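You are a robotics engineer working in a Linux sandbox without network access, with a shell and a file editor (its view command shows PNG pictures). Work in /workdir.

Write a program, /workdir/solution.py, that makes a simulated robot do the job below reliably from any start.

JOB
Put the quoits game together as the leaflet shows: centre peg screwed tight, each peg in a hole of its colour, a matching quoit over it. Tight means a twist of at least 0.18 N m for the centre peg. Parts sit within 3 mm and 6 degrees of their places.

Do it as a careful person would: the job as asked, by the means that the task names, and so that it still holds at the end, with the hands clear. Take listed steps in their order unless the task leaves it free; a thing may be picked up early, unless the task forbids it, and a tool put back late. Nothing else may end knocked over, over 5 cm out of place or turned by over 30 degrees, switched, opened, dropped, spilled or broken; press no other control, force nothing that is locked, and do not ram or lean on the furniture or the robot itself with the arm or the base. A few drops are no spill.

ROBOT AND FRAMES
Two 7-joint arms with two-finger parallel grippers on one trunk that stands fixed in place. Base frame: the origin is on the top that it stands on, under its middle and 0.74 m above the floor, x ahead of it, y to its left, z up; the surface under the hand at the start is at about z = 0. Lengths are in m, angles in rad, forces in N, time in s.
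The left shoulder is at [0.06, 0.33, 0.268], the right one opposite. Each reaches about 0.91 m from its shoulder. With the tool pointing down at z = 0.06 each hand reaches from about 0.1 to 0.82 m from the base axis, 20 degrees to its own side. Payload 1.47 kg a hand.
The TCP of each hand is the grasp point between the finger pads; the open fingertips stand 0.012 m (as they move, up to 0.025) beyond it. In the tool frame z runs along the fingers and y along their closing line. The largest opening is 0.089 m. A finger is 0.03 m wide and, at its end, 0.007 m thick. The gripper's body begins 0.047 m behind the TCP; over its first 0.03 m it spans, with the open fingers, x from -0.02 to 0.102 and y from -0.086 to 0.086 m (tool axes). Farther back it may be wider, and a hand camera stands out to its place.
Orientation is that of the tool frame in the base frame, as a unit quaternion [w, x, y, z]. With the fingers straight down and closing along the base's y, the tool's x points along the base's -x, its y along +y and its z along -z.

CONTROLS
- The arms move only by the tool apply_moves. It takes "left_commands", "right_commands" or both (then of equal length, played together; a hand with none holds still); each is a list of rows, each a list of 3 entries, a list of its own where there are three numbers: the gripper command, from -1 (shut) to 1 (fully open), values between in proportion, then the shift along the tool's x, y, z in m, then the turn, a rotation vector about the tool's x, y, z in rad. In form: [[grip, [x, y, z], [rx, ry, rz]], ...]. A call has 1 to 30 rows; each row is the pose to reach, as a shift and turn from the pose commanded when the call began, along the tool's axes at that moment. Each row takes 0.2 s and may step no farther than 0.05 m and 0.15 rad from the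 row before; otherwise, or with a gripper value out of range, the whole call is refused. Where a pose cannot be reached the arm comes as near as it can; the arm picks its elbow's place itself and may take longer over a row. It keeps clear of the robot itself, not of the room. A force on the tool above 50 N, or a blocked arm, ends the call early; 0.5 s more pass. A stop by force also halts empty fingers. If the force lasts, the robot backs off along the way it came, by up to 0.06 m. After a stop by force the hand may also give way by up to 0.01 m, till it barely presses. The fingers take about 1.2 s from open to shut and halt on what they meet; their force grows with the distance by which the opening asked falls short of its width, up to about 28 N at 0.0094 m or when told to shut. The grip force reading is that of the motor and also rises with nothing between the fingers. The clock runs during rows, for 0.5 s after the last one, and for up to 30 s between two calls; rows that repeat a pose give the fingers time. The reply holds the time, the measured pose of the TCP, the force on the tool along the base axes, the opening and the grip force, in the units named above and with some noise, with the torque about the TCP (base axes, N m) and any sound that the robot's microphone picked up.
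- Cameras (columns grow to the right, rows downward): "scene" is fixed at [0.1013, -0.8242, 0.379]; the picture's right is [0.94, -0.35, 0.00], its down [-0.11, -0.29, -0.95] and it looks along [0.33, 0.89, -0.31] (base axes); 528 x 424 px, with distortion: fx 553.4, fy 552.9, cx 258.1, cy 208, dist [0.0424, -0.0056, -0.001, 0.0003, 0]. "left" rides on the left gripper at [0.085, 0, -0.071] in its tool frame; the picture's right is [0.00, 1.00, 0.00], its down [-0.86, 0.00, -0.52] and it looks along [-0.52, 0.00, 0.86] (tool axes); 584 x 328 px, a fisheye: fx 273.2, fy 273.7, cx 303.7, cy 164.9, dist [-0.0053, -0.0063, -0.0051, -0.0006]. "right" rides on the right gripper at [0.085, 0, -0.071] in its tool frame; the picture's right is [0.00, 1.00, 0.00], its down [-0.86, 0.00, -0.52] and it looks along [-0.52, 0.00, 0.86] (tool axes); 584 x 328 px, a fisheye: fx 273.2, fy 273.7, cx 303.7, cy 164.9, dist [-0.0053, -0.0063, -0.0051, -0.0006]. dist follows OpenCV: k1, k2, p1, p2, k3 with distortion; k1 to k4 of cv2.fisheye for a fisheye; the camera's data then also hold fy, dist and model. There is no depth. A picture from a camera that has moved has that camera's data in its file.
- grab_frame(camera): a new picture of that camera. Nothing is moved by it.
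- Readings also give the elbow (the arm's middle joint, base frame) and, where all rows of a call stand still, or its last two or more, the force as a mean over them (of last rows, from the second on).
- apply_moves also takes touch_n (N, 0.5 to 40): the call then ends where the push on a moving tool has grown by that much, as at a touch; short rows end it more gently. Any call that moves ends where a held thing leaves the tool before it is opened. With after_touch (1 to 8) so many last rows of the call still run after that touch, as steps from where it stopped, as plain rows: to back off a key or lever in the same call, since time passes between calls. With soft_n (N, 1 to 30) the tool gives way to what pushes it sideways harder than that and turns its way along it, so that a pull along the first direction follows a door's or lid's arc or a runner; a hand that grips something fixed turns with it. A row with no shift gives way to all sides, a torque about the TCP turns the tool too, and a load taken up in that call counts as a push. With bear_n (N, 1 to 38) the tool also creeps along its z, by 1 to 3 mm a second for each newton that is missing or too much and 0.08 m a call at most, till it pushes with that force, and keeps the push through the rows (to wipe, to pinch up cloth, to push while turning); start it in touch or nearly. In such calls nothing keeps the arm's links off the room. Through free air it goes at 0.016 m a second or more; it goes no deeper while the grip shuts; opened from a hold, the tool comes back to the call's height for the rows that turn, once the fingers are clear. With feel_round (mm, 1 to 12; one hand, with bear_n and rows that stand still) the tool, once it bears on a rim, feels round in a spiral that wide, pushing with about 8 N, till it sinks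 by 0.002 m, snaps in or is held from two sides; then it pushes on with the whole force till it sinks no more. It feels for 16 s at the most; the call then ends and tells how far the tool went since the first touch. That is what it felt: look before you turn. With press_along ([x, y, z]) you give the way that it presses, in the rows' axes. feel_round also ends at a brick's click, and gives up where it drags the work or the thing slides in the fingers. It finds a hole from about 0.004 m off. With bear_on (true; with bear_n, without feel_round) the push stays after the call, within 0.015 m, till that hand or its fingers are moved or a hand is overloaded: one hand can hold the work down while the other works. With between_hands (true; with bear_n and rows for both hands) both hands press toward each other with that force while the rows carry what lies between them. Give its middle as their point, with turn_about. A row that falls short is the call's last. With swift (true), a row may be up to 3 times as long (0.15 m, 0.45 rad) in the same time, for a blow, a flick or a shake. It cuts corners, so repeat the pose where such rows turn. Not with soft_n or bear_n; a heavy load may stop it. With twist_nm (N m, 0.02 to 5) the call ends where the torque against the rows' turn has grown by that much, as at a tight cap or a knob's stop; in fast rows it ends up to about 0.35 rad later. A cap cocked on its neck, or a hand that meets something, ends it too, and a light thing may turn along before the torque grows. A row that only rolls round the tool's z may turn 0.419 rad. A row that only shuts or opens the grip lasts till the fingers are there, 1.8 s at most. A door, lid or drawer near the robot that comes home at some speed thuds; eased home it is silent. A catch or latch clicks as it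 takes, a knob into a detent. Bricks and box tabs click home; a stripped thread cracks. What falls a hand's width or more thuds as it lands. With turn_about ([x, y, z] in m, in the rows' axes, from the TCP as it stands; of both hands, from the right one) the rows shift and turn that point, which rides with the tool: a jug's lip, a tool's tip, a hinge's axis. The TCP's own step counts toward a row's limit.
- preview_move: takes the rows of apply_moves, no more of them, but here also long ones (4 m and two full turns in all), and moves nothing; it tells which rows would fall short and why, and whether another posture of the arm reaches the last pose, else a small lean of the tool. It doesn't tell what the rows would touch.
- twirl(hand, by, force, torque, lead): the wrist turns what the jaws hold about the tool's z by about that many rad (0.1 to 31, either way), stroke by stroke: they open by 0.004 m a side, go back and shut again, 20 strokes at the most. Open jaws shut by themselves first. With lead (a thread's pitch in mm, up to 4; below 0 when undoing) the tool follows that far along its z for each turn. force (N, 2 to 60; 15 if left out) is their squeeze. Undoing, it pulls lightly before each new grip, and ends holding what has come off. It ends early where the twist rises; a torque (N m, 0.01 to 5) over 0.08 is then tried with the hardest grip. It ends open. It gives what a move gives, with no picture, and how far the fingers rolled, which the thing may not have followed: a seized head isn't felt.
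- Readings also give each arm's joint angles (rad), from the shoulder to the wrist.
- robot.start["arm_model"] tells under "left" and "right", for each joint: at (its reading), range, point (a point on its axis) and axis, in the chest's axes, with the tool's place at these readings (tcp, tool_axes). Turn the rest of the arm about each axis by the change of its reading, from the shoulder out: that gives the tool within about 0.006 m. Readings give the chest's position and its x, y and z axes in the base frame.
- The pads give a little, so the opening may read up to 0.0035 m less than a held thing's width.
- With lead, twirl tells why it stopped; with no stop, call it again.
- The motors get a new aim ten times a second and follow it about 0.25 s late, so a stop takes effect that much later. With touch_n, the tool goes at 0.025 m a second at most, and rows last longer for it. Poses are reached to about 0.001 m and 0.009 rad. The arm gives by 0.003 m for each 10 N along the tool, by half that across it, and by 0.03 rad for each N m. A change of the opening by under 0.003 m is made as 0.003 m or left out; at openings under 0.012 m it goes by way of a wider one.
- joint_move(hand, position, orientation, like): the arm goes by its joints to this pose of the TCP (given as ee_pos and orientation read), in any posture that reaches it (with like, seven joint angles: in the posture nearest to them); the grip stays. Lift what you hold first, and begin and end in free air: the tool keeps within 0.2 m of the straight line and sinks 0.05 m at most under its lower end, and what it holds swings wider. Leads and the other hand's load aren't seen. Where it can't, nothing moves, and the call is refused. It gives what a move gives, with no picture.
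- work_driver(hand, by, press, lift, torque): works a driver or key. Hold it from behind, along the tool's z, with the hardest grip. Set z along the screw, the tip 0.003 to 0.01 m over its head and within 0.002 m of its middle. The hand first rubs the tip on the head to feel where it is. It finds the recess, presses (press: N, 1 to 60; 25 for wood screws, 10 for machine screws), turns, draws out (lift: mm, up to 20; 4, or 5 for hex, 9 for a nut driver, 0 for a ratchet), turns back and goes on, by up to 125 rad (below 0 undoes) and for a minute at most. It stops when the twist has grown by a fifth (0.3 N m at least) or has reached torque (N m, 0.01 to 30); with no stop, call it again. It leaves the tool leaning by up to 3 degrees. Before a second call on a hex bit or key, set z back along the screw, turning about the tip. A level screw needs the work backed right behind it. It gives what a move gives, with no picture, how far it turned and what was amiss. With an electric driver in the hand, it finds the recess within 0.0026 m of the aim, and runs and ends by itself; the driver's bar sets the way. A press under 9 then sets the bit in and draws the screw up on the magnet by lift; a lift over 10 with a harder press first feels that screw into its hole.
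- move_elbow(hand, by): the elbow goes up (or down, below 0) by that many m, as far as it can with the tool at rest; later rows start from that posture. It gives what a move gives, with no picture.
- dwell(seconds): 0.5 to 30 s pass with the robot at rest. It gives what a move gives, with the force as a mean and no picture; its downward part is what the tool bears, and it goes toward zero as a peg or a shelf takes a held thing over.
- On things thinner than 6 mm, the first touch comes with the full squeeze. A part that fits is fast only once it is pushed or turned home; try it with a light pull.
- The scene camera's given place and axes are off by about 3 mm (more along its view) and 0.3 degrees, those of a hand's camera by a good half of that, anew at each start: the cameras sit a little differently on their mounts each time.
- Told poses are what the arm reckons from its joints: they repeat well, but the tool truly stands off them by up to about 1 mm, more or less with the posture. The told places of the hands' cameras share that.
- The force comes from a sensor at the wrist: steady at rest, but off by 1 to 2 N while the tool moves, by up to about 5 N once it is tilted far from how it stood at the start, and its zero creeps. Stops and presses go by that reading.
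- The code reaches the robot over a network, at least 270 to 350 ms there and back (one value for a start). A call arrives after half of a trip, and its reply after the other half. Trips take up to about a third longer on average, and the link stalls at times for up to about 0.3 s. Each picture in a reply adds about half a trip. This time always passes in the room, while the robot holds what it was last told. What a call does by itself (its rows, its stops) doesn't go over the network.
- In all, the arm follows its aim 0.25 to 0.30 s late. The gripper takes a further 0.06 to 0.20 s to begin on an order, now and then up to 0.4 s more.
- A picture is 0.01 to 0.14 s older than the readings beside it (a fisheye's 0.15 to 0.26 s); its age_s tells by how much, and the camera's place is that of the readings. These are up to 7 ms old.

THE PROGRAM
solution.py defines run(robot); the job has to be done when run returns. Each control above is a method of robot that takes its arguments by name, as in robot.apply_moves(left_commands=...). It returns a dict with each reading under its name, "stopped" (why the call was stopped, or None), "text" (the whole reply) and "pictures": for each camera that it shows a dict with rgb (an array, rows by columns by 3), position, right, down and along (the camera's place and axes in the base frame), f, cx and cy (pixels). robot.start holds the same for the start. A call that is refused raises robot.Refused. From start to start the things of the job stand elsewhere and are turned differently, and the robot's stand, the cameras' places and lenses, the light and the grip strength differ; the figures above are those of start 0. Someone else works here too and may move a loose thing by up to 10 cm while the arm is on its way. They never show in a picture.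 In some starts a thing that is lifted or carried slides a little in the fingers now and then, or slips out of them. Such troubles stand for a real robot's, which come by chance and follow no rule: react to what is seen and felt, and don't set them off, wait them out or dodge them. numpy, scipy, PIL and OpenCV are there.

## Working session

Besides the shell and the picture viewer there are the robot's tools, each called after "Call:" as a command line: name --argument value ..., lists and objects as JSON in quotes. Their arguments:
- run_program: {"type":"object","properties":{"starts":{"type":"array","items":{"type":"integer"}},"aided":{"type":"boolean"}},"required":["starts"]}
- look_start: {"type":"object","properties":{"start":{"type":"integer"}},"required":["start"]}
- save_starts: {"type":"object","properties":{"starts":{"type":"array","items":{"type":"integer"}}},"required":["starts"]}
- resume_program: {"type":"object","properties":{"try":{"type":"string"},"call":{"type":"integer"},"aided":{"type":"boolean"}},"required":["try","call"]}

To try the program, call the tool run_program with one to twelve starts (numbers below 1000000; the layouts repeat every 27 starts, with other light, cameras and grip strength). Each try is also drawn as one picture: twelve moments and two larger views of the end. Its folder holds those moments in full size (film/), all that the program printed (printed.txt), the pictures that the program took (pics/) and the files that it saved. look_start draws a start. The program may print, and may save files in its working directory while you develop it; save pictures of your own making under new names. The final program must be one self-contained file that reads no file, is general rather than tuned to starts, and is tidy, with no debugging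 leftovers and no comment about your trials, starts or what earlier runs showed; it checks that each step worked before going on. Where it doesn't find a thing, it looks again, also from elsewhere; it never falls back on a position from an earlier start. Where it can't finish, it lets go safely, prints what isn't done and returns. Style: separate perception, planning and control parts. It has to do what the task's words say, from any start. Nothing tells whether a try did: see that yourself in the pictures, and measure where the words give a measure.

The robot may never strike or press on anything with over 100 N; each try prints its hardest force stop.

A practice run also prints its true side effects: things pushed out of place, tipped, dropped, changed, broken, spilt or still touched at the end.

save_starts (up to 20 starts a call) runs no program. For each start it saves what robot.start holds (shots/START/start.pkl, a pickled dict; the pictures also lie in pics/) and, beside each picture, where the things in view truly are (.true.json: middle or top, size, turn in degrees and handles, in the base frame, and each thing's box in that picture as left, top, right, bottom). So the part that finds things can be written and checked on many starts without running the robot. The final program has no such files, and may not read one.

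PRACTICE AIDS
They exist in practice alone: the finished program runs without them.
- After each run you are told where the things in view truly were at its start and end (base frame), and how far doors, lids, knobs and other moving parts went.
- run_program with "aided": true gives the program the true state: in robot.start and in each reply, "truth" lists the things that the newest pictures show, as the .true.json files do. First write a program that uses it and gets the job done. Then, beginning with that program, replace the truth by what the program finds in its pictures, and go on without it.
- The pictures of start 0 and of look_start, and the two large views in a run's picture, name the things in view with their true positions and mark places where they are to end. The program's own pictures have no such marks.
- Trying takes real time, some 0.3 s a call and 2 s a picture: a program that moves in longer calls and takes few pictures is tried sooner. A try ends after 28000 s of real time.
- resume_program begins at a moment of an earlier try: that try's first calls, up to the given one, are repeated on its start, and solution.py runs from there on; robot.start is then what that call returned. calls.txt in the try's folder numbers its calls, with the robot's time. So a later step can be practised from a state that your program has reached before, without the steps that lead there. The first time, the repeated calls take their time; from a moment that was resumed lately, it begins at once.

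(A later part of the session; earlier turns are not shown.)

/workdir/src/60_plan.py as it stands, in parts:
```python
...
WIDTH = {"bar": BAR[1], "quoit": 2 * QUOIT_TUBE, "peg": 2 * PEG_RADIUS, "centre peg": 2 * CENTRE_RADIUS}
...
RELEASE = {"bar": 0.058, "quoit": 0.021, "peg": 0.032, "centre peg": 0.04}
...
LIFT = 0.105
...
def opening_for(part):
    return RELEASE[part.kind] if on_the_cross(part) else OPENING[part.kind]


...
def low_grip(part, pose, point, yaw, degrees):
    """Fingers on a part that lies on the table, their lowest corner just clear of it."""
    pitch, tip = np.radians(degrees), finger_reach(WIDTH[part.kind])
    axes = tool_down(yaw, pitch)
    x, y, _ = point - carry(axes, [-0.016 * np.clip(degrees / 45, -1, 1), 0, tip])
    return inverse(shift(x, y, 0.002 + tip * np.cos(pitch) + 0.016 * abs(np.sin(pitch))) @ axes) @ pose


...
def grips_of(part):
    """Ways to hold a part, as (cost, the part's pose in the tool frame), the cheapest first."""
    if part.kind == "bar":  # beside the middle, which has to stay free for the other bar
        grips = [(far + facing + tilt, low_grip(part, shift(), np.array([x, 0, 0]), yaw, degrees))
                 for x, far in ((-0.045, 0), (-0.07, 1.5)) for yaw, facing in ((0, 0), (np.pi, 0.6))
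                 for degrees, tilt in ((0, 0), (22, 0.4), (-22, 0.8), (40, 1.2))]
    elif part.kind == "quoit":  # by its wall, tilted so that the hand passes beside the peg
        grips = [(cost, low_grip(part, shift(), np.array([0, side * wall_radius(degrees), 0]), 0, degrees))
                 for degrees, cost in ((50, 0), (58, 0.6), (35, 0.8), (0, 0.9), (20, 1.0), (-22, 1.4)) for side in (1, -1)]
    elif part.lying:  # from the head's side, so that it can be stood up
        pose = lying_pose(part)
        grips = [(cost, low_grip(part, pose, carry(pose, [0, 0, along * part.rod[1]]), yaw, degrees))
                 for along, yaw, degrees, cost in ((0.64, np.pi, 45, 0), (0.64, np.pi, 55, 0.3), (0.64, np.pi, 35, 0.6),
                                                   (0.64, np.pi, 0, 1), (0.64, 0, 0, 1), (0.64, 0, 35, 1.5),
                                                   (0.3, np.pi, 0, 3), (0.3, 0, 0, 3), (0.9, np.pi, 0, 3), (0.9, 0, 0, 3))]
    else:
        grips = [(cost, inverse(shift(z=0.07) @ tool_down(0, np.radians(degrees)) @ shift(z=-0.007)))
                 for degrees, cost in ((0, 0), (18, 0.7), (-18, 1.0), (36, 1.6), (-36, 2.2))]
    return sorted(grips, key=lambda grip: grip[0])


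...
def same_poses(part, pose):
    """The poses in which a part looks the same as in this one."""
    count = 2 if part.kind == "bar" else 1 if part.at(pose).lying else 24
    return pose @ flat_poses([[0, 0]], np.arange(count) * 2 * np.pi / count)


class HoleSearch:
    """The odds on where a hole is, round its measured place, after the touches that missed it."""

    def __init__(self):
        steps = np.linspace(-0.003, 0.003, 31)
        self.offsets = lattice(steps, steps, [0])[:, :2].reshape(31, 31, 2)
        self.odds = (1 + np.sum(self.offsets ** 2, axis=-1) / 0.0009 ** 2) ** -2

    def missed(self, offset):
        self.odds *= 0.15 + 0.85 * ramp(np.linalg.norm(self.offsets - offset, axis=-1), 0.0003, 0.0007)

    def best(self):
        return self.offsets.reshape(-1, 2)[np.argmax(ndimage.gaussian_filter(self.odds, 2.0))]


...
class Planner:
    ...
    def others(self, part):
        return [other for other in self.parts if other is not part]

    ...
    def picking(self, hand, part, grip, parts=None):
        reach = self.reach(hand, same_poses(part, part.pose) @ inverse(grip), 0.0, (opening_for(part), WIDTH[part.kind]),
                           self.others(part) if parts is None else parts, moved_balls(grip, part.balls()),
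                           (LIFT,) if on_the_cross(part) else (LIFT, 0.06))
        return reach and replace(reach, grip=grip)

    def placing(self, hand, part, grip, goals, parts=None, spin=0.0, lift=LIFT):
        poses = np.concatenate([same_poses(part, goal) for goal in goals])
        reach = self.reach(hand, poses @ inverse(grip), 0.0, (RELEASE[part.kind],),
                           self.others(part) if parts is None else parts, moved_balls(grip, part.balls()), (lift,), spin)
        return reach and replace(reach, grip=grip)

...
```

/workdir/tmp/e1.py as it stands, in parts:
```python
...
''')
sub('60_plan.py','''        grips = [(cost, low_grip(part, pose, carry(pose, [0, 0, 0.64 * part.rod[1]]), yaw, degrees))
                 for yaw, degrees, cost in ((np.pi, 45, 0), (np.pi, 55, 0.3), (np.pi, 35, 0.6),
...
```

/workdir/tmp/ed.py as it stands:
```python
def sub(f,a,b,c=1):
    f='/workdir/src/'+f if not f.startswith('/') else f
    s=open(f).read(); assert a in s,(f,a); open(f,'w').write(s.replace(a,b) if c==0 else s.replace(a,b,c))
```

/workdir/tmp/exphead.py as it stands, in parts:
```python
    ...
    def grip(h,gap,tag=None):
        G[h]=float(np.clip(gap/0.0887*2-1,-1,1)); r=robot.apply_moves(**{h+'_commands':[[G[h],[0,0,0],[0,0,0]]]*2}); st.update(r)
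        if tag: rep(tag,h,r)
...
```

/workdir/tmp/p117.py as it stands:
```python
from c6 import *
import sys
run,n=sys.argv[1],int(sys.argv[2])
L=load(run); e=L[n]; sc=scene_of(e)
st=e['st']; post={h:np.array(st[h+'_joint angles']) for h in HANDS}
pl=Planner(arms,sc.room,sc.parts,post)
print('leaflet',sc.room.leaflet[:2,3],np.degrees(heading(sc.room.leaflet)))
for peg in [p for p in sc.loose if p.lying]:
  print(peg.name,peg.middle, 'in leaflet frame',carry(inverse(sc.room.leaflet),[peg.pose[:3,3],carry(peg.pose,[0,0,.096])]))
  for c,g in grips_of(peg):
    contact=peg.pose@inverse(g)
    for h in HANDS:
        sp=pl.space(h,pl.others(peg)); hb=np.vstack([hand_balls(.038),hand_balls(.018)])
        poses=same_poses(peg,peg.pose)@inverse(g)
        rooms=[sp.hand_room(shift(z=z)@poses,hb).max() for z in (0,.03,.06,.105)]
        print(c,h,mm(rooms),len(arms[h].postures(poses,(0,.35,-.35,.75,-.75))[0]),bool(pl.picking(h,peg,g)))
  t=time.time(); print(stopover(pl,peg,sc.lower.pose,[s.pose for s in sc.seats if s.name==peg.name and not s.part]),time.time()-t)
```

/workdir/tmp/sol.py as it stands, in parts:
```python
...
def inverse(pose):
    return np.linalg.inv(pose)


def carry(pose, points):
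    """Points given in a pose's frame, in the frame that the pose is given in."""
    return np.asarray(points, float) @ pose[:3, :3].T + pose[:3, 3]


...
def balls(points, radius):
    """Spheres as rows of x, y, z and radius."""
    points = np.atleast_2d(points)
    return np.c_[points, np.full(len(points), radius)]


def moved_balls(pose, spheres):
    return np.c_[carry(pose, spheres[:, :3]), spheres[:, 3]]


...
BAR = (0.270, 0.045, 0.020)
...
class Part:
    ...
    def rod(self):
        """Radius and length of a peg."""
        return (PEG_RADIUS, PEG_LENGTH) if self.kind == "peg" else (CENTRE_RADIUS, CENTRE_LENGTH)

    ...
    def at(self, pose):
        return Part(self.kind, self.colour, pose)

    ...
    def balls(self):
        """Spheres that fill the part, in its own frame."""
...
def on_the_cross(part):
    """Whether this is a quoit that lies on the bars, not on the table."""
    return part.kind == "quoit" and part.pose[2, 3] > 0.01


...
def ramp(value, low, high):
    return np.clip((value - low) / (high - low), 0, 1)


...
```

```bash
cd /workdir/tmp; cat ed.py; python3 - <<'E'
from ed import sub
sub('60_plan.py','''class HoleSearch:''','''def ways_to_hold(part, poses, grip, parts):
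    """The tool's poses, and their costs, with a part in any of these poses.

    A quoit is not gripped over a bar's end: there it would snag on the corners and jolt the cross.
    """
    contacts = np.concatenate([same_poses(part, pose) for pose in poses]) @ inverse(grip)
    ends = [carry(bar.pose, [side * BAR[0] / 2, 0, 0])[:2] for bar in parts if bar.kind == "bar" for side in (1, -1)]
    if not (ends and on_the_cross(part.at(poses[0]))):
        return contacts, 0.0
    between_pads = contacts @ (grip[:, 3] * [1, 0, 1, 1])
    distances = np.linalg.norm(between_pads[:, None, :2] - ends, axis=-1).min(axis=1)
    return contacts[distances > 0.038], ramp(distances[distances > 0.038], 0.05, 0.038)


class HoleSearch:''')
sub('60_plan.py','''        reach = self.reach(hand, same_poses(part, part.pose) @ inverse(grip), 0.0, (opening_for(part), WIDTH[part.kind]),
                           self.others(part) if parts is None else parts, moved_balls(grip, part.balls()),
                           (LIFT,) if on_the_cross(part) else (LIFT, 0.06))
''','''        parts = self.others(part) if parts is None else parts
        reach = self.reach(hand, *ways_to_hold(part, [part.pose], grip, parts), (opening_for(part), WIDTH[part.kind]),
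                           parts, moved_balls(grip, part.balls()), (LIFT,) if on_the_cross(part) else (LIFT, 0.06))
''')
sub('60_plan.py','''        poses = np.concatenate([same_poses(part, goal) for goal in goals])
        reach = self.reach(hand, poses @ inverse(grip), 0.0, (RELEASE[part.kind],),
                           self.others(part) if parts is None else parts, moved_balls(grip, part.balls()), (lift,), spin)
''','''        parts = self.others(part) if parts is None else parts
        reach = self.reach(hand, *ways_to_hold(part, goals, grip, parts), (RELEASE[part.kind],),
                           parts, moved_balls(grip, part.balls()), (lift,), spin)
''')
sub('60_plan.py','''        grips = [(cost, low_grip(part, pose, carry(pose, [0, 0, along * part.rod[1]]), yaw, degrees))
                 for along, yaw, degrees, cost in ((0.64, np.pi, 45, 0), (0.64, np.pi, 55, 0.3), (0.64, np.pi, 35, 0.6),
                                                   (0.64, np.pi, 0, 1), (0.64, 0, 0, 1), (0.64, 0, 35, 1.5),
                                                   (0.3, np.pi, 0, 3), (0.3, 0, 0, 3), (0.9, np.pi, 0, 3), (0.9, 0, 0, 3))]
''','''        grips = [(far + tilt, low_grip(part, pose, carry(pose, [0, 0, along * part.rod[1]]), yaw, degrees))
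                 for along, far in ((0.64, 0), (0.4, 2), (0.22, 3), (0.9, 3))
                 for yaw, degrees, tilt in ((np.pi, 45, 0), (np.pi, 55, 0.3), (np.pi, 35, 0.6), (np.pi, 0, 1), (0, 0, 1),
                                            (0, 35, 1.5), (0, 55, 1.8))]
''')
sub('60_plan.py','elif part.lying:  # from the head\'s side, so that it can be stood up','elif part.lying:  # best from the head\'s side, so that it can be stood up')
E
cd ..; ./build.sh; cd tmp; python3 p117.py 029_start117 51 | grep -v False | cut -c1-200 | head -20; grep -h "seated.* peg" ../runs/02[269]*/diag.txt | awk '{for(i=1;i<=NF;i++) if($i=="off") print $(i-3), int($(i-1)*10)/10}' | sort | uniq -c | tr '\n' ';'
```

```text
def sub(f,a,b,c=1):
    f='/workdir/src/'+f if not f.startswith('/') else f
    s=open(f).read(); assert a in s,(f,a); open(f,'w').write(s.replace(a,b) if c==0 else s.replace(a,b,c))
leaflet [0.65679269 0.05101856] -140.7188733853925
blue peg [0.44341259 0.04327522 0.009     ] in leaflet frame [[ 0.128797   -0.15361013  0.009     ]
 [ 0.21134125 -0.10459538  0.009     ]]
3.5 left [2.1, 19.8, 37.4, 50.0] 9 True
3.5 right [2.1, 19.8, 37.4, 50.0] 3 True
3.8 left [2.3, 19.3, 37.0, 50.0] 9 True
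4 left [3.6, 20.1, 37.8, 50.0] 9 True
4 right [3.6, 20.1, 37.8, 50.0] 8 True
4 left [3.6, 20.1, 37.8, 50.0] 9 True
4 right [3.6, 20.1, 37.8, 50.0] 8 True
4.5 left [9.2, 26.9, 44.6, 50.0] 9 True
4.5 right [9.2, 26.9, 44.6, 50.0] 4 True
4.8 left [10.7, 26.5, 44.1, 50.0] 9 True
(Reach(hand='left', contact=array([[-0.34229965, -0.93959084,  0.        ,  0.4526136 ],
       [-0.93959084,  0.34229965,  0.        ,  0.06853142],
       [ 0.        ,  0.        , -1.        ,  0.0269998 ],
       [ 0.        ,  0.        ,  0.        ,  1.        ]]), lift=0.105, posture=array([ 0.58693828,  0.13045239, -0.00005177,  2.177858  ,  0.00000147,  0.83331039, -1.33308867]), trail=array([[ 0.
       [ 0.58693373,  0.23073834, -0.00004539,  2.22148374,  0.00001492,  0.6893977 , -1.33309966],
       [ 0.58693828,  0.13045239, -0.00005177,  2.177858  ,  0.00000147,  0.83331039, -1.33308867],
       [ 0.45833642,  0.26766875, -0.        ,  2.3718255 ,  0.00021286,  0.50218925,  0.98188082],
     60 blue 0;      2 blue 0.1;      3 blue 0.2;      1 blue 0.3;      3 blue 0.4;      1 blue 0.6;      1 blue 0.7;     31 blue 0.8;     38 blue 0.9;     46 blue 1;      1 centre 0.7;     18 centre 0.8;     18 centre 0.9;     24 red 0;      7 red 0.1;      1 red 0.2;      1 red 0.3;      1 red 0.5;      1 red 0.6;      5 red 0.7;     49 red 0.8;     21 red 0.9;     51 red 1;
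```

```bash
cd /workdir; cat src/50_edges.py
```

```text
# ---- Exact poses from edges -------------------------------------------------

@dataclass
class Outline:
    """Edge points in a part's frame, their tangents, the way out of the part, and the colours inside."""
    points: np.ndarray
    along: np.ndarray
    out: np.ndarray
    colours: dict

    def where(self, keep):
        return Outline(self.points[keep], self.along[keep], self.out[keep], self.colours)


def tube_outline(centres, along, radius, eye, colours):
    along = np.broadcast_to(along, centres.shape)
    sight = eye - centres
    sight = sight - along * np.sum(sight * along, axis=1, keepdims=True)
    tip = np.minimum(radius / np.linalg.norm(sight, axis=1, keepdims=True), 0.9)
    side = np.cross(along, unit(sight)) * np.sqrt(1 - tip ** 2)
    out = np.vstack([unit(sight) * tip + side, unit(sight) * tip - side])
    return Outline(np.vstack([centres, centres]) + radius * out, np.vstack([along, along]), out, colours)


def rod_outline(start, end, radius, eye, colours):
    return tube_outline(lattice([0], [0], np.arange(start, end, 0.003)), UP, radius, eye, colours)


def foot_outline(z, radius, eye, colours):
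    """The stretch of a cylinder's lower rim that stands out against the background."""
    out = circle(1.0, 0.0, 40)
    rim = Outline(radius * out + z * UP, np.cross(UP, out), out - UP, colours)
    facing = np.sum(out * unit(eye - rim.points), axis=1)
    return rim.where(facing > 0.05 if eye[2] > z else facing < -0.05)


def head_outline(z, radius, eye, colours):
    sight = unit(eye - z * UP)
    across = unit(np.cross(sight, UP + 1e-6))
    out = circle(1.0, 0.0, 32)[:, :2] @ np.array([across, np.cross(sight, across)])
    return Outline(z * UP + radius * out, np.cross(sight, out), out, colours).where(out[:, 2] > -0.05)


def disc_outlines(colour, xs=(HOLE_OFFSET, -HOLE_OFFSET)):
    out = circle(1.0, 0.0, 40)
    return [Outline(circle(DISC_RADIUS, BAR[2], 40, x), np.cross(UP, out), out, {colour: 1.0}) for x in xs]


def stud_hole_outline():
    out = -circle(1.0, 0.0, 20)
    return Outline(circle(STUD_HOLE_RADIUS, BAR[2], 20), np.cross(UP, out), out, {"wood": 1.0, "brown": -1.0})


def top_outline(size, xs, colours):
    """Stretches of the edges of a block's top."""
    sides = lattice(np.r_[-xs, xs], [-size[1] / 2, size[1] / 2], [size[2]])
    ends = lattice([-size[0] / 2, size[0] / 2], np.linspace(-0.35, 0.35, 4) * size[1], [size[2]])
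    out = np.vstack([np.sign(sides) * [0, 1, 0], np.sign(ends) * [1, 0, 0]])
    return Outline(np.vstack([sides, ends]), np.cross(UP, out), out, colours)


def quoit_outlines(view, quoit, eye):
    """The coloured sleeves, wherever the picture shows them, and the rope; undersides are lost in shadow."""
    centres = circle(QUOIT_RADIUS, QUOIT_TUBE, 72)
    sleeve = view.sample(carry(quoit.pose, centres))[0][:, COLOURS.index(quoit.colour)] > 0.5
    outlines = [tube_outline(centres[where], unit(np.cross(UP, centres[where])), radius, eye, {colour: 1.0})
                for where, radius, colour in ((sleeve, QUOIT_TUBE, quoit.colour), (~sleeve, ROPE_RADIUS, "wood"))]
    return [outline.where(outline.out[:, 2] > -0.3) for outline in outlines]


def outlines_of(view, part):
    """The part's edges as a view's camera sees them."""
    own, eye = {part.colour: 1.0}, carry(inverse(part.pose), view.eye)
    if part.kind == "bar":
        hole = [stud_hole_outline()] if part.name == "upper bar" and part.pose[2, 3] > 0.015 else []
        return hole + disc_outlines(part.colour) + [top_outline(BAR, np.linspace(0.03, 0.085, 8), {"wood": 1.0, "brown": -0.7})]
    if part.kind == "holder":
        outline = top_outline(HOLDER, np.linspace(0.005, 0.095, 8), {"mat": -1.0})
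        outline.points[np.sum(outline.out * (eye - outline.points), axis=1) > 0, 2] = 0  # the foot of the sides in view
        return [outline]
    if part.kind == "quoit":
        return quoit_outlines(view, part, eye)
    if part.kind == "centre peg":
        return [foot_outline(0.0, COLLAR_RADIUS, eye, own), rod_outline(0.002, COLLAR_LENGTH - 0.001, COLLAR_RADIUS, eye, own),
                rod_outline(COLLAR_LENGTH + 0.005, 0.089, CENTRE_RADIUS, eye, own),
                head_outline(CENTRE_LENGTH - CENTRE_RADIUS, CENTRE_RADIUS, eye, own)]
    outlines = [foot_outline(TENON_LENGTH, PEG_RADIUS, eye, own), rod_outline(TENON_LENGTH + 0.002, 0.072, PEG_RADIUS, eye, own),
                head_outline(PEG_LENGTH - PEG_RADIUS, PEG_RADIUS, eye, own)]
    return outlines + [foot_outline(0.0, TENON_RADIUS, eye, {"wood": 1.0})] * int(part.lying)


@dataclass
class Edges:
    """Outline points matched to a picture: where each was found, and how far it is trusted."""
    view: View
    points: np.ndarray
    found: np.ndarray
    normals: np.ndarray
    weights: np.ndarray

    def misses(self, pose, camera=None):
        return np.sum((self.view.project(carry(pose, self.points), camera) - self.found) * self.normals, axis=1)

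    def support(self, pose):
        """The share of the outline in view that lies on an edge."""
        if len(self.points) < 12:
            return 0.0
        return np.mean((self.weights > 0.2) & (np.abs(self.misses(pose)) < 1.2))


def match_edges(view, pose, outlines, reach):
    """Looks across the outlines, `reach` pixels each way, for where the part's colours end."""
    steps = np.arange(-reach - 3.5, reach + 3.51, 0.5)
    matched = []
    for outline in outlines:
        outline = outline.where(view.sees(carry(pose, outline.points)) if len(outline.points) else [])
        if not len(outline.points):
            continue
        uv, ahead, beyond = (view.project(carry(pose, outline.points + 1e-4 * way)) for way in (0, outline.along, outline.out))
        normals = unit((ahead - uv)[:, ::-1] * [1, -1])
        normals *= np.sign(np.sum(normals * (beyond - uv), axis=1, keepdims=True))
        lines = uv[:, None] + steps[:, None] * normals[:, None]
        inside = pixels_at(view.shares, lines) @ np.array([outline.colours.get(colour, 0.0) for colour in COLOURS])
        drop = (inside[:, :-8] - inside[:, 8:])[:, 3:-3]
        rough = np.argmax(drop * (1 - 0.3 * (steps[7:-7] / reach) ** 2), axis=1) + 7
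        shade = np.sqrt(pixels_at(view.rgb, lines))
        rows = np.arange(len(uv))[:, None]
        window = rough[:, None] + np.arange(-5, 6)
        contrast = shade[rows[:, 0], rough + 6] - shade[rows[:, 0], rough - 6]
        slope = np.sum((shade[rows, window + 1] - shade[rows, window - 1]) * unit(contrast)[:, None], axis=-1)
        slope = np.maximum(slope - 0.5 * slope.max(axis=1, keepdims=True), 0) + 1e-9
        offset = np.sum(slope * steps[window], axis=1) / slope.sum(axis=1)
        weights = ramp(drop[rows[:, 0], rough - 7], 0.15, 0.5) * ramp(np.linalg.norm(contrast, axis=1), 0.3, 1.2)
        matched.append((outline.points, uv + offset[:, None] * normals, normals, weights))
    empty = (np.zeros((0, 3)), np.zeros((0, 2)), np.zeros((0, 2)), np.zeros(0))
    return Edges(view, *map(np.concatenate, zip(empty, *matched)))


def match_part(view, part, reach):
    return match_edges(view, part.pose, outlines_of(view, part), reach)


def adjust(misses, weights, spreads, start, scale):
    """Robust least squares for unknowns that are expected within `spreads` of zero."""
    values = np.array(start, float)
    free = np.flatnonzero(spreads)
    for _ in range(4):
        miss = misses(values)
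        slopes = np.array([misses(values + 1e-5 * np.eye(len(values))[k]) - miss for k in free]).T / 1e-5
        trust = weights / (1 + (miss / scale) ** 2) ** 2 / scale ** 2
        prior = 1 / np.asarray(spreads)[free] ** 2
        values[free] -= np.linalg.solve(slopes.T @ (slopes * trust[:, None]) + np.diag(prior),
                                        slopes.T @ (trust * miss) + prior * values[free])
    return values


def nudge(values):
    return shift(*values[:3]) @ turn(*values[3:])


ON_TABLE = (0.01, 0.01, 0, 0, 0, 0.1)
NEAR_TABLE = (0.01, 0.01, 0.002, 0.002, 0.002, 0.1)
IN_HAND = (0.006, 0.002, 0.003, 0.03, 0.1, 0.03)
ROD_IN_HAND = (0.003, 0.002, 0.003, 0, 0, 0)
MOUNT = (0.0015, 0.0015, 0.002, 0.003, 0.003, 0.003)


def fit(view, part, spreads=ON_TABLE, frame=None, reaches=(7, 4, 2, 2), outlines=None):
    """Shifts and turns a part, along and about the axes of `frame`, onto its edges in a picture.

    Returns the support that the edges give, and the part in its new pose.
    """
    frame = shift(*part.middle) if frame is None else frame
    local, values = inverse(frame) @ part.pose, np.zeros(6)
    for reach in reaches:
        edges = match_edges(view, part.pose, outlines, reach) if outlines else match_part(view, part, reach)
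        if edges.weights.sum() < 5:
            return 0.0, part
        values = adjust(lambda v: edges.misses(frame @ nudge(v) @ local), edges.weights, spreads, values, 0.45 * reach)
        part = part.at(frame @ nudge(values) @ local)
    return edges.support(part.pose), part


def along_sight(eye, pose, point, height):
    """Slides a pose along the line of sight through one of its points, until that point is at this height.

    A picture tells directions far better than distances. Two things that are placed in this way
    share the camera's errors, so that these drop out of the way from one to the other.
    """
    place = carry(pose, point)
    return shift(*(place - eye) * (height - place[2]) / (place[2] - eye[2])) @ pose


def fit_bar(view, bar, point, reaches=(7, 4, 2, 2)):
    """Like `fit`, for a bar on the table, with the best accuracy at one point of its top."""
    support, found = fit(view, bar, NEAR_TABLE, reaches=reaches)
    x, y, _ = carry(along_sight(view.eye, found.pose, point, BAR[2]), point)
    return support, bar.at(flat_pose(x, y, heading(found.pose)) @ shift(-point[0], -point[1]))


def depth_misfit(view, part):
    """How far along its view a camera has to move for a flat part to have its true size; None if it hardly shows."""
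    def camera(v):
        return view.pose @ shift(z=v[0])

    def pose(v):
        return part.pose @ flat_pose(*v[1:])

    values, trial = np.zeros(4), copy.copy(view)
    for reach in (5, 3, 2):
        edges = match_part(trial, part.at(pose(values)), reach)
        if edges.weights.sum() < 25:
            return None
        values = adjust(lambda v: edges.misses(pose(v), camera(v)), edges.weights, (0.004, 0.01, 0.01, 0.05), values, 0.4 * reach)
        trial.pose = camera(values)
    return values[0] if edges.support(pose(values)) > 0.5 else None


def calibrate(views, parts, mount):
    """The camera's true place on its mount: the one at which all views agree on where the parts are."""
    poses, values = [part.pose for part in parts], np.zeros(6 + 3 * len(parts))
    values[:6] = np.r_[mount[:3, 3], rotvec(mount)]

    def placed(v, k):
        return poses[k] @ flat_pose(*v[6 + 3 * k:9 + 3 * k])

    for reach in (4, 2, 2):
        seen = []
        for view in views:
            view.pose = view.given @ nudge(values[:6])
            seen += [(k, match_part(view, part.at(placed(values, k)), reach)) for k, part in enumerate(parts)
                     if np.linalg.norm(part.middle - view.eye) < min(0.6, 1.8 * view.eye[2])]
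        seen = [(k, edges) for k, edges in seen if edges.weights.sum() > 15]
        if not seen:
            return mount
        values = adjust(lambda v: np.concatenate([e.misses(placed(v, k), e.view.given @ nudge(v[:6])) for k, e in seen]),
                        0.2 * np.concatenate([edges.weights for _, edges in seen]),
                        np.r_[MOUNT, [0.01, 0.01, 0.05] * len(parts)], values, 0.4 * reach)
    for view in views:
        view.pose = view.given @ nudge(values[:6])
    return nudge(values[:6])
```

```bash
cd /workdir; cat src/30_view.py src/40_search.py
```

```text
# =============================================================================
# PERCEPTION
# =============================================================================

# ---- Pictures ---------------------------------------------------------------

COLOURS = ("red", "blue", "yellow", "wood", "brown", "mat", "pale")


def ramp(value, low, high):
    return np.clip((value - low) / (high - low), 0, 1)


def colour_shares(rgb):
    """How much each pixel has of each of COLOURS. The green mat serves as the white balance."""
    log = np.log(cv2.GaussianBlur(rgb.astype(np.float32), (0, 0), 0.6) + 8)
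    red, blue, light = log[..., 0] - log[..., 1], log[..., 2] - log[..., 1], log.mean(axis=-1)
    green = (red + blue < -0.15) & (red < 0.08) & (blue < 0.1) & (blue > -0.6) & (light > 3.6)
    mat = [np.median(c[green]) for c in (red, blue, light)] if green.mean() > 0.03 else (-0.08, -0.18, 4.7)
    red, blue, light = red - mat[0], blue - mat[1], light - mat[2]
    lit = ramp(light, -2.2, -1.7)
    is_red = ramp(red + np.minimum(blue, 0), 0.55, 0.8)
    is_blue = ramp(blue - 0.5 * np.maximum(red, 0), 0.28, 0.48) * lit
    is_yellow = ramp(-blue - red, -0.02, 0.1) * ramp(-blue, 0.2, 0.3)
    is_wood = ramp(red - blue, 0.12, 0.22) * ramp(red, 0.09, 0.16) * (1 - is_red) * (1 - is_yellow)
    is_brown = is_wood * ramp(red, 0.3, 0.42) * ramp(-light, -0.1, 0.15)
    is_mat = (1 - ramp(np.hypot(red, blue), 0.08, 0.15)) * lit * ramp(-light, -0.6, -0.4)
    is_pale = (1 - ramp(np.hypot(red - 0.12, blue - 0.16), 0.1, 0.2)) * ramp(light, -0.3, 0.1)
    return np.stack([is_red, is_blue, is_yellow, is_wood, is_brown, is_mat, is_pale], axis=-1).astype(np.float32)


def pixels_at(image, uv):
    """Bilinear samples of an image at any array of pixel positions."""
    flat = uv.reshape(-1, 2).astype(np.float32)
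    padded = np.resize(flat, (-(-len(flat) // 1024), 1024, 2))
    image = image.reshape(image.shape[:2] + (-1,))
    values = [cv2.remap(image[..., k:k + 4], padded, None, cv2.INTER_LINEAR).reshape(padded.size // 2, -1)
              for k in range(0, image.shape[2], 4)]
    return np.hstack(values)[:len(flat)].reshape(uv.shape[:-1] + (-1,))


class View:
    """A picture with its camera. `mount` corrects the camera's given pose."""

    def __init__(self, picture, mount=np.eye(4)):
        self.rgb = np.asarray(picture["rgb"], np.float32)
        self.given = shift(*picture["position"])
        axes = np.transpose([picture["right"], picture["down"], picture["along"]])
        self.given[:3, :3] = Rotation.from_matrix(axes).as_matrix()
        self.pose = self.given @ mount
        self.focal = np.array([picture["f"], picture.get("fy", picture["f"])])
        self.centre = np.array([picture["cx"], picture["cy"]])
        self.fisheye = picture.get("model") == "fisheye"
        self.dist = list(picture.get("dist", [0.0] * 5))
        self.shares = colour_shares(self.rgb)
        rows, columns = np.indices(self.rgb.shape[:2])
        self.offsets = (np.stack([columns, rows], axis=-1) - self.centre) / self.focal
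        self.usable = (np.linalg.norm(self.offsets, axis=-1) < 1.0).astype(np.float32)
        self.usable[[0, -1]] = self.usable[:, [0, -1]] = 0

    @property
    def eye(self):
        return self.pose[:3, 3]

    def project(self, points, pose=None):
        pose = self.pose if pose is None else pose
        x, y, z = np.moveaxis((points - pose[:3, 3]) @ pose[:3, :3], -1, 0)
        if self.fisheye:
            k1, k2, k3, k4 = self.dist
            radius = np.hypot(x, y) + 1e-9
            angle = np.minimum(np.arctan2(radius, z), 1.4)
            a2 = angle * angle
            scale = angle * (1 + a2 * (k1 + a2 * (k2 + a2 * (k3 + a2 * k4)))) / radius
            u, v = x * scale, y * scale
        else:
            k1, k2, p1, p2, k3 = self.dist
            z = np.maximum(z, 1e-6)
            x, y = np.clip(x / z, -1.2, 1.2), np.clip(y / z, -1.2, 1.2)
            r2 = x * x + y * y
            scale = 1 + r2 * (k1 + r2 * (k2 + r2 * k3))
            u, v = x * scale + 2 * p1 * x * y + p2 * (r2 + 2 * x * x), y * scale + p1 * (r2 + 2 * y * y) + 2 * p2 * x * y
        return np.stack([u, v], axis=-1) * self.focal + self.centre

    def hide(self, spheres):
        """Marks the pixels that these spheres cover as unusable."""
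        centres, radii = spheres[:, :3], spheres[:, 3]
        offsets = self.offsets[1::3, 1::3]
        size = np.linalg.norm(offsets, axis=-1, keepdims=True)
        angle = size if self.fisheye else np.arctan(size)
        rays = np.concatenate([unit(offsets) * np.sin(angle), np.cos(angle)], axis=-1) @ self.pose[:3, :3].T
        distance = np.linalg.norm(centres - self.eye, axis=1)
        seen = distance > 1.6 * radii
        covered = (rays @ unit(centres[seen] - self.eye).T > np.sqrt(1 - (radii[seen] / distance[seen]) ** 2)).any(axis=-1)
        self.usable = self.usable * (1 - cv2.resize(covered.astype(np.float32), self.usable.shape[::-1]))

    def without(self, parts):
        """The same view with the pixels of these parts left out."""
        view = copy.copy(self)
        if parts:
            view.hide(np.vstack([part.placed_balls() for part in parts]) + [0, 0, 0, 0.003])
        return view

    def sees(self, points):
        return pixels_at(self.usable, self.project(points))[..., 0] > 0.5

    def sample(self, points):
        """Colour shares at points, and a weight that grows with the picture's detail there."""
        uv = self.project(points)
        distance = np.linalg.norm(points - self.eye, axis=-1)
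        detail = (self.eye[2] / distance ** 3) ** 1.5 * (1.0 if self.fisheye else 2.0)
        return pixels_at(self.shares, uv), detail * (pixels_at(self.usable, uv)[..., 0] > 0.5)


def blend(views, points):
    """Weighted mean of what several views show at points, and the summed weight."""
    total, weight = 0.0, 0.0
    for view in views:
        shares, detail = view.sample(points)
        total, weight = total + shares * detail[..., None], weight + detail
    return total / (weight[..., None] + 1e-9), weight


class ColourMap:
    """What several views show on a few level sheets over a square of the table."""
    HEIGHTS = np.array([0.0, 0.01, 0.02, 0.04, 0.065, 0.09, 0.12, 0.15])

    def __init__(self, views, centre, half_size, cell):
        self.views, self.cell = views, cell
        self.xs, self.ys = (np.arange(c - half_size, c + half_size, cell) for c in centre[:2])
        self.sheets = {}

    def sheet(self, index):
        if index not in self.sheets:
            points = lattice(self.xs, self.ys, [self.HEIGHTS[index]]).reshape(len(self.xs), len(self.ys), 3)
            shares, weight = blend(self.views, points)
            self.sheets[index] = np.dstack([shares, weight]).astype(np.float32)
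        return self.sheets[index]

    def sample(self, points):
        level = np.searchsorted((self.HEIGHTS[1:] + self.HEIGHTS[:-1]) / 2, points[..., 2])
        uv = (points[..., [1, 0]] - [self.ys[0], self.xs[0]]) / self.cell
        values = np.zeros(points.shape[:-1] + (len(COLOURS) + 1,), np.float32)
        for index in np.unique(level):
            values[level == index] = pixels_at(self.sheet(index), uv[level == index])
        return values[..., :-1], values[..., -1]

    def places(self, colour, height, least=0.35):
        """Where a sheet shows a colour."""
        sheet = self.sheet(int(np.argmin(np.abs(self.HEIGHTS - height))))
        i, j = np.nonzero(sheet[..., COLOURS.index(colour)] > least)
        return np.c_[self.xs[i], self.ys[j]]
# ---- Search for parts -------------------------------------------------------

@dataclass
class Patch:
    """Points on or round a part, and the colours that they have to show (or, below zero, must not)."""
    points: np.ndarray
    colours: dict
    floor: float = 0.0  # the score when the colours are wrong
    unseen: float = 0.0  # the score when the patch is hidden

    def score(self, source, poses):
        shares, weight = source.sample(self.points @ poses[:, :3, :3].transpose(0, 2, 1) + poses[:, None, :3, 3])
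        gains = np.array([self.colours.get(colour, 0.0) for colour in COLOURS], np.float32)
        seen = weight > 0.05
        mean = np.sum(shares @ gains * seen, axis=1) / np.maximum(seen.sum(axis=1), 1) + (gains.min() < 0)
        return np.where(seen.mean(axis=1) > 0.4, self.floor + (1 - self.floor) * np.clip(mean, 0, 1), self.unseen)


def patches_of(part):
    """What a part looks like where it lies or stands on its own."""
    own, other = {part.colour: 1.0}, {part.colour: -1.0}
    if part.kind == "bar":
        discs = [circle(0.0135, BAR[2], 8, side * HOLE_OFFSET) for side in (1, -1)]
        top = lattice([-0.085, -0.065, -0.04, 0.04, 0.065, 0.085], [-0.016, 0.016], [BAR[2]])
        ends = lattice([-0.15, 0.15], [-0.012, 0.012], [BAR[2]])
        own = {part.colour: 1.5}
        return [Patch(np.vstack(discs), own), Patch(discs[0], own, unseen=0.8), Patch(discs[1], own, unseen=0.8),
                Patch(top, {"wood": 1.0}), Patch(top * [1, 2.2, 1], {"wood": -1.0}, 0.3, 0.8), Patch(ends, {"wood": -1.0}, 0.5, 0.9)]
    if part.kind == "holder":
        top = lattice(np.linspace(-0.092, 0.092, 9), [-0.017, 0.017], [HOLDER[2]])
        ends = lattice([-0.112, 0.112], [-0.012, 0.012], [HOLDER[2]])
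        return [Patch(top, {"brown": 1.0, "red": 0.6, "blue": 0.6}), Patch(top, {"brown": 2.0}),
                Patch(lattice(HOLDER_HOLES, [0], ColourMap.HEIGHTS[3:6]), {"red": 1.3, "blue": 1.3}, 0.3, 0.3),
                Patch(top * [1, 2.2, 1], {"brown": -1.0}, 0.3, 0.8), Patch(ends, {"brown": -1.0}, 0.5, 0.8)]
    if part.kind == "quoit":
        ring = circle(QUOIT_RADIUS, 0.01)
        return [Patch(ring, {part.colour: 2.5}), Patch(ring, {part.colour: 1.0, "wood": 1.0}),
                Patch(circle(0.017, 0.01, 8), {"mat": -1.0 if on_the_cross(part) else 1.0}, 0.3, 0.6),
                Patch(circle(0.051, 0.01, 12), other, 0.3, 0.8)]
    radius, length = part.rod
    if part.lying:
        start = 0.022 if part.kind == "peg" else 0.006
        shaft = lattice([0], [-0.4 * radius, 0.4 * radius], np.linspace(start, length - 0.007, 8))
        foot = {"wood": 1.0} if part.kind == "peg" else own
        return [Patch(shaft, own), Patch(shaft[[0, 7, 8, 15]], own), Patch(lattice([0], [0], [0.005, 0.009]), foot, 0.4),
                Patch(shaft * [1, 4.6, 1], {"mat": 1.0}, 0.1, 0.6), Patch(lattice([0], [0], [-0.008, length + 0.01]), other, 0.3, 0.7)]
    heights = ColourMap.HEIGHTS - (part.pose[2, 3] if part.kind == "peg" else 0.0)
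    on = [Patch(circle(0.5 * radius, z, 4), own) for z in heights[3:6]]
    above = heights[6 if part.kind == "peg" else 7]
    return on + [Patch(circle(radius + 0.009, heights[4], 8), other, 0.3), Patch(circle(0.002, above, 3), other, 0.5, 0.8)]


def likeness(source, part, poses):
    """From 0 to 1: how well the part, at each of the poses, explains what a view or a colour map shows."""
    scores, alive = np.ones(len(poses)), np.arange(len(poses))
    for patch in patches_of(part):
        if len(alive):
            scores[alive] *= patch.score(source, poses[alive])
            alive = alive[scores[alive] > 0.03]
    return scores


def flat_poses(places, yaws, local=np.eye(4)):
    """`local` turned by each of the yaws and moved to each of the places."""
    poses = np.tile([turn(z=yaw) @ local for yaw in yaws], (len(places), 1, 1, 1))
    poses[..., :2, 3] += np.asarray(places)[:, None, :2]
    return poses.reshape(-1, 4, 4)


def search(colour_map, room, part, least):
    """The places on the table at which the map shows a part like this one, as (score, part)."""
    if part.kind == "bar":
        height, turns, local = BAR[2], 60, shift(-HOLE_OFFSET, 0.0135)
    elif part.kind == "holder":
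        height, turns, local = HOLDER[2], 36, shift(y=0.017)
    elif part.kind == "quoit":
        height, turns, local = part.pose[2, 3] + 0.007, 12, shift(QUOIT_RADIUS, 0, part.pose[2, 3])
    elif part.lying:
        height, turns, local = 0.01, 24, lying_pose(part)
    else:
        height, turns, local = 0.065, 1, shift(z=part.pose[2, 3])
    places = colour_map.places(part.colour, height)
    places = places[room.openness(places @ np.eye(2, 3)) > 0]
    if turns > 1 and len(places):
        places = places[np.unique(np.round(places / 0.006), axis=0, return_index=True)[1]]
    if not len(places):
        return []
    poses = flat_poses(places, np.arange(turns) * 2 * np.pi / turns, local)
    scores = likeness(colour_map, part, poses)
    middles = poses[:, :2, :3] @ carry(inverse(part.pose), part.middle) + poses[:, :2, 3]
    found = []
    while scores.max() > least / 2 and len(found) < 8:
        best = np.argmax(scores)
        found.append(sharpen(colour_map, part.at(poses[best]), turning=turns > 12))
        scores[np.linalg.norm(middles - middles[best], axis=1) < (0.025 if turns == 1 else 0.06)] = 0
    return [item for item in found if item[0] > least]


def sharpen(source, part, turning):
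    """Moves a part to the middle of the nearby poses that fit best."""
    for step in (0.003, 0.0015):
        moves = lattice(step * np.arange(-2, 3), step * np.arange(-2, 3), 8 * step * np.arange(-2, 3) if turning else [0])
        centred = shift(*-part.middle[:2]) @ part.pose
        poses = np.array([flat_pose(*move) @ centred for move in moves + [*part.middle[:2], 0]])
        scores = likeness(source, part, poses)
        move = np.average(moves, axis=0, weights=(scores / (scores.max() + 1e-9)) ** 8 + 1e-12)
        part = part.at(flat_pose(*(move + [*part.middle[:2], 0])) @ centred)
    return scores.max(), part


# ---- Search for the table and the leaflet -----------------------------------

def find_table(colour_map):
    """Pose and half size of the rectangle round the mat on which the robot stands."""
    sheet = colour_map.sheet(0)
    mat = ndimage.binary_opening(sheet[..., COLOURS.index("mat")] > 0.6, iterations=3)
    labels, count = ndimage.label(mat)
    places = lattice(colour_map.xs, colour_map.ys, [0]).reshape(*mat.shape, 3)
    close = np.linalg.norm(places - [0.2, 0, 0], axis=-1) < 0.4
    if not (mat & close).any():
        raise Trouble("the table is not in view")
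    mat = labels == np.argmax(np.bincount(labels[mat & close], minlength=count + 1))
    rim = places[ndimage.binary_dilation(mat, iterations=5) & (sheet[..., COLOURS.index("wood")] > 0.4)]

    def straightness(yaw):
        cells = np.round((carry(turn(z=-yaw), rim)[:, :2] + 3) / (2 * colour_map.cell)).astype(int)
        return sum(np.sum(np.bincount(cells[:, axis]) ** 3.0) for axis in (0, 1))

    frame = turn(z=max(np.radians(np.arange(0, 90, 0.5)), key=straightness))
    low, high = np.percentile(carry(frame.T, places[mat])[:, :2], [0.2, 99.8], axis=0)
    return frame @ shift(*(low + high) / 2), (high - low) / 2


def leaflet_likeness(views, poses):
    """The leaflet's face is pale and hides the mat from every view; mat shows close round its foot."""
    width, depth, height = LEAFLET

    def on_face(xs, rises):
        return lattice(xs, [0], rises) @ [[1, 0, 0], [0, 1, 0], [0, depth, height]] - [0, depth / 2, 0]

    def most(points, colour):
        points = points @ poses[:, :3, :3].transpose(0, 2, 1) + poses[:, None, :3, 3]
        samples = [view.sample(points) for view in views]
        return np.max([shares[..., COLOURS.index(colour)] * (weight > 0.1) for shares, weight in samples], axis=0).mean(axis=1)

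    across, inner, outer = np.linspace(-0.2, 0.2, 7), width / 2 - 0.008, width / 2 + 0.012
    foot, sides = on_face(across, [0.025]), on_face([-inner, inner], [0.05, 0.15, 0.3])
    return ((1 - most(foot, "mat")) * most(foot, "pale") * (1 - most(sides, "mat")) * (0.3 + 0.7 * most(sides, "pale"))
            * most(lattice(across, [-depth / 2 - 0.012], [0]), "mat")
            * (0.3 + 0.7 * most(on_face([-outer, outer], [0.05, 0.15, 0.3]), "mat")))


def find_room(colour_map):
    """The leaflet stands with its back to the wall, along one of the table's sides."""
    table, half_size = find_table(colour_map)
    best = (0.0, None)
    for quarter in range(4):
        frame, half = table @ turn(z=quarter * np.pi / 2), np.roll(half_size, quarter)
        places = lattice(np.arange(0.15 - half[0], half[0] - 0.15, 0.02), half[1] - np.arange(0.06, 0.24, 0.012), [0])
        poses = frame @ flat_poses(places, np.radians([-8, -4, 0, 4, 8]))
        if len(poses):
            leaflet = poses[np.argmax(leaflet_likeness(colour_map.views, poses))]
            steps = np.arange(-3, 4)
            poses = leaflet @ flat_poses(lattice(0.005 * steps, 0.003 * steps, [0]), 0.015 * steps)
            scores = leaflet_likeness(colour_map.views, poses)
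            if scores.max() > best[0]:
                best = (scores.max(), Room(frame, half, poses[np.argmax(scores)]))
    if best[0] < 0.15:
        raise Trouble("the leaflet is not in view")
    return best[1]
```

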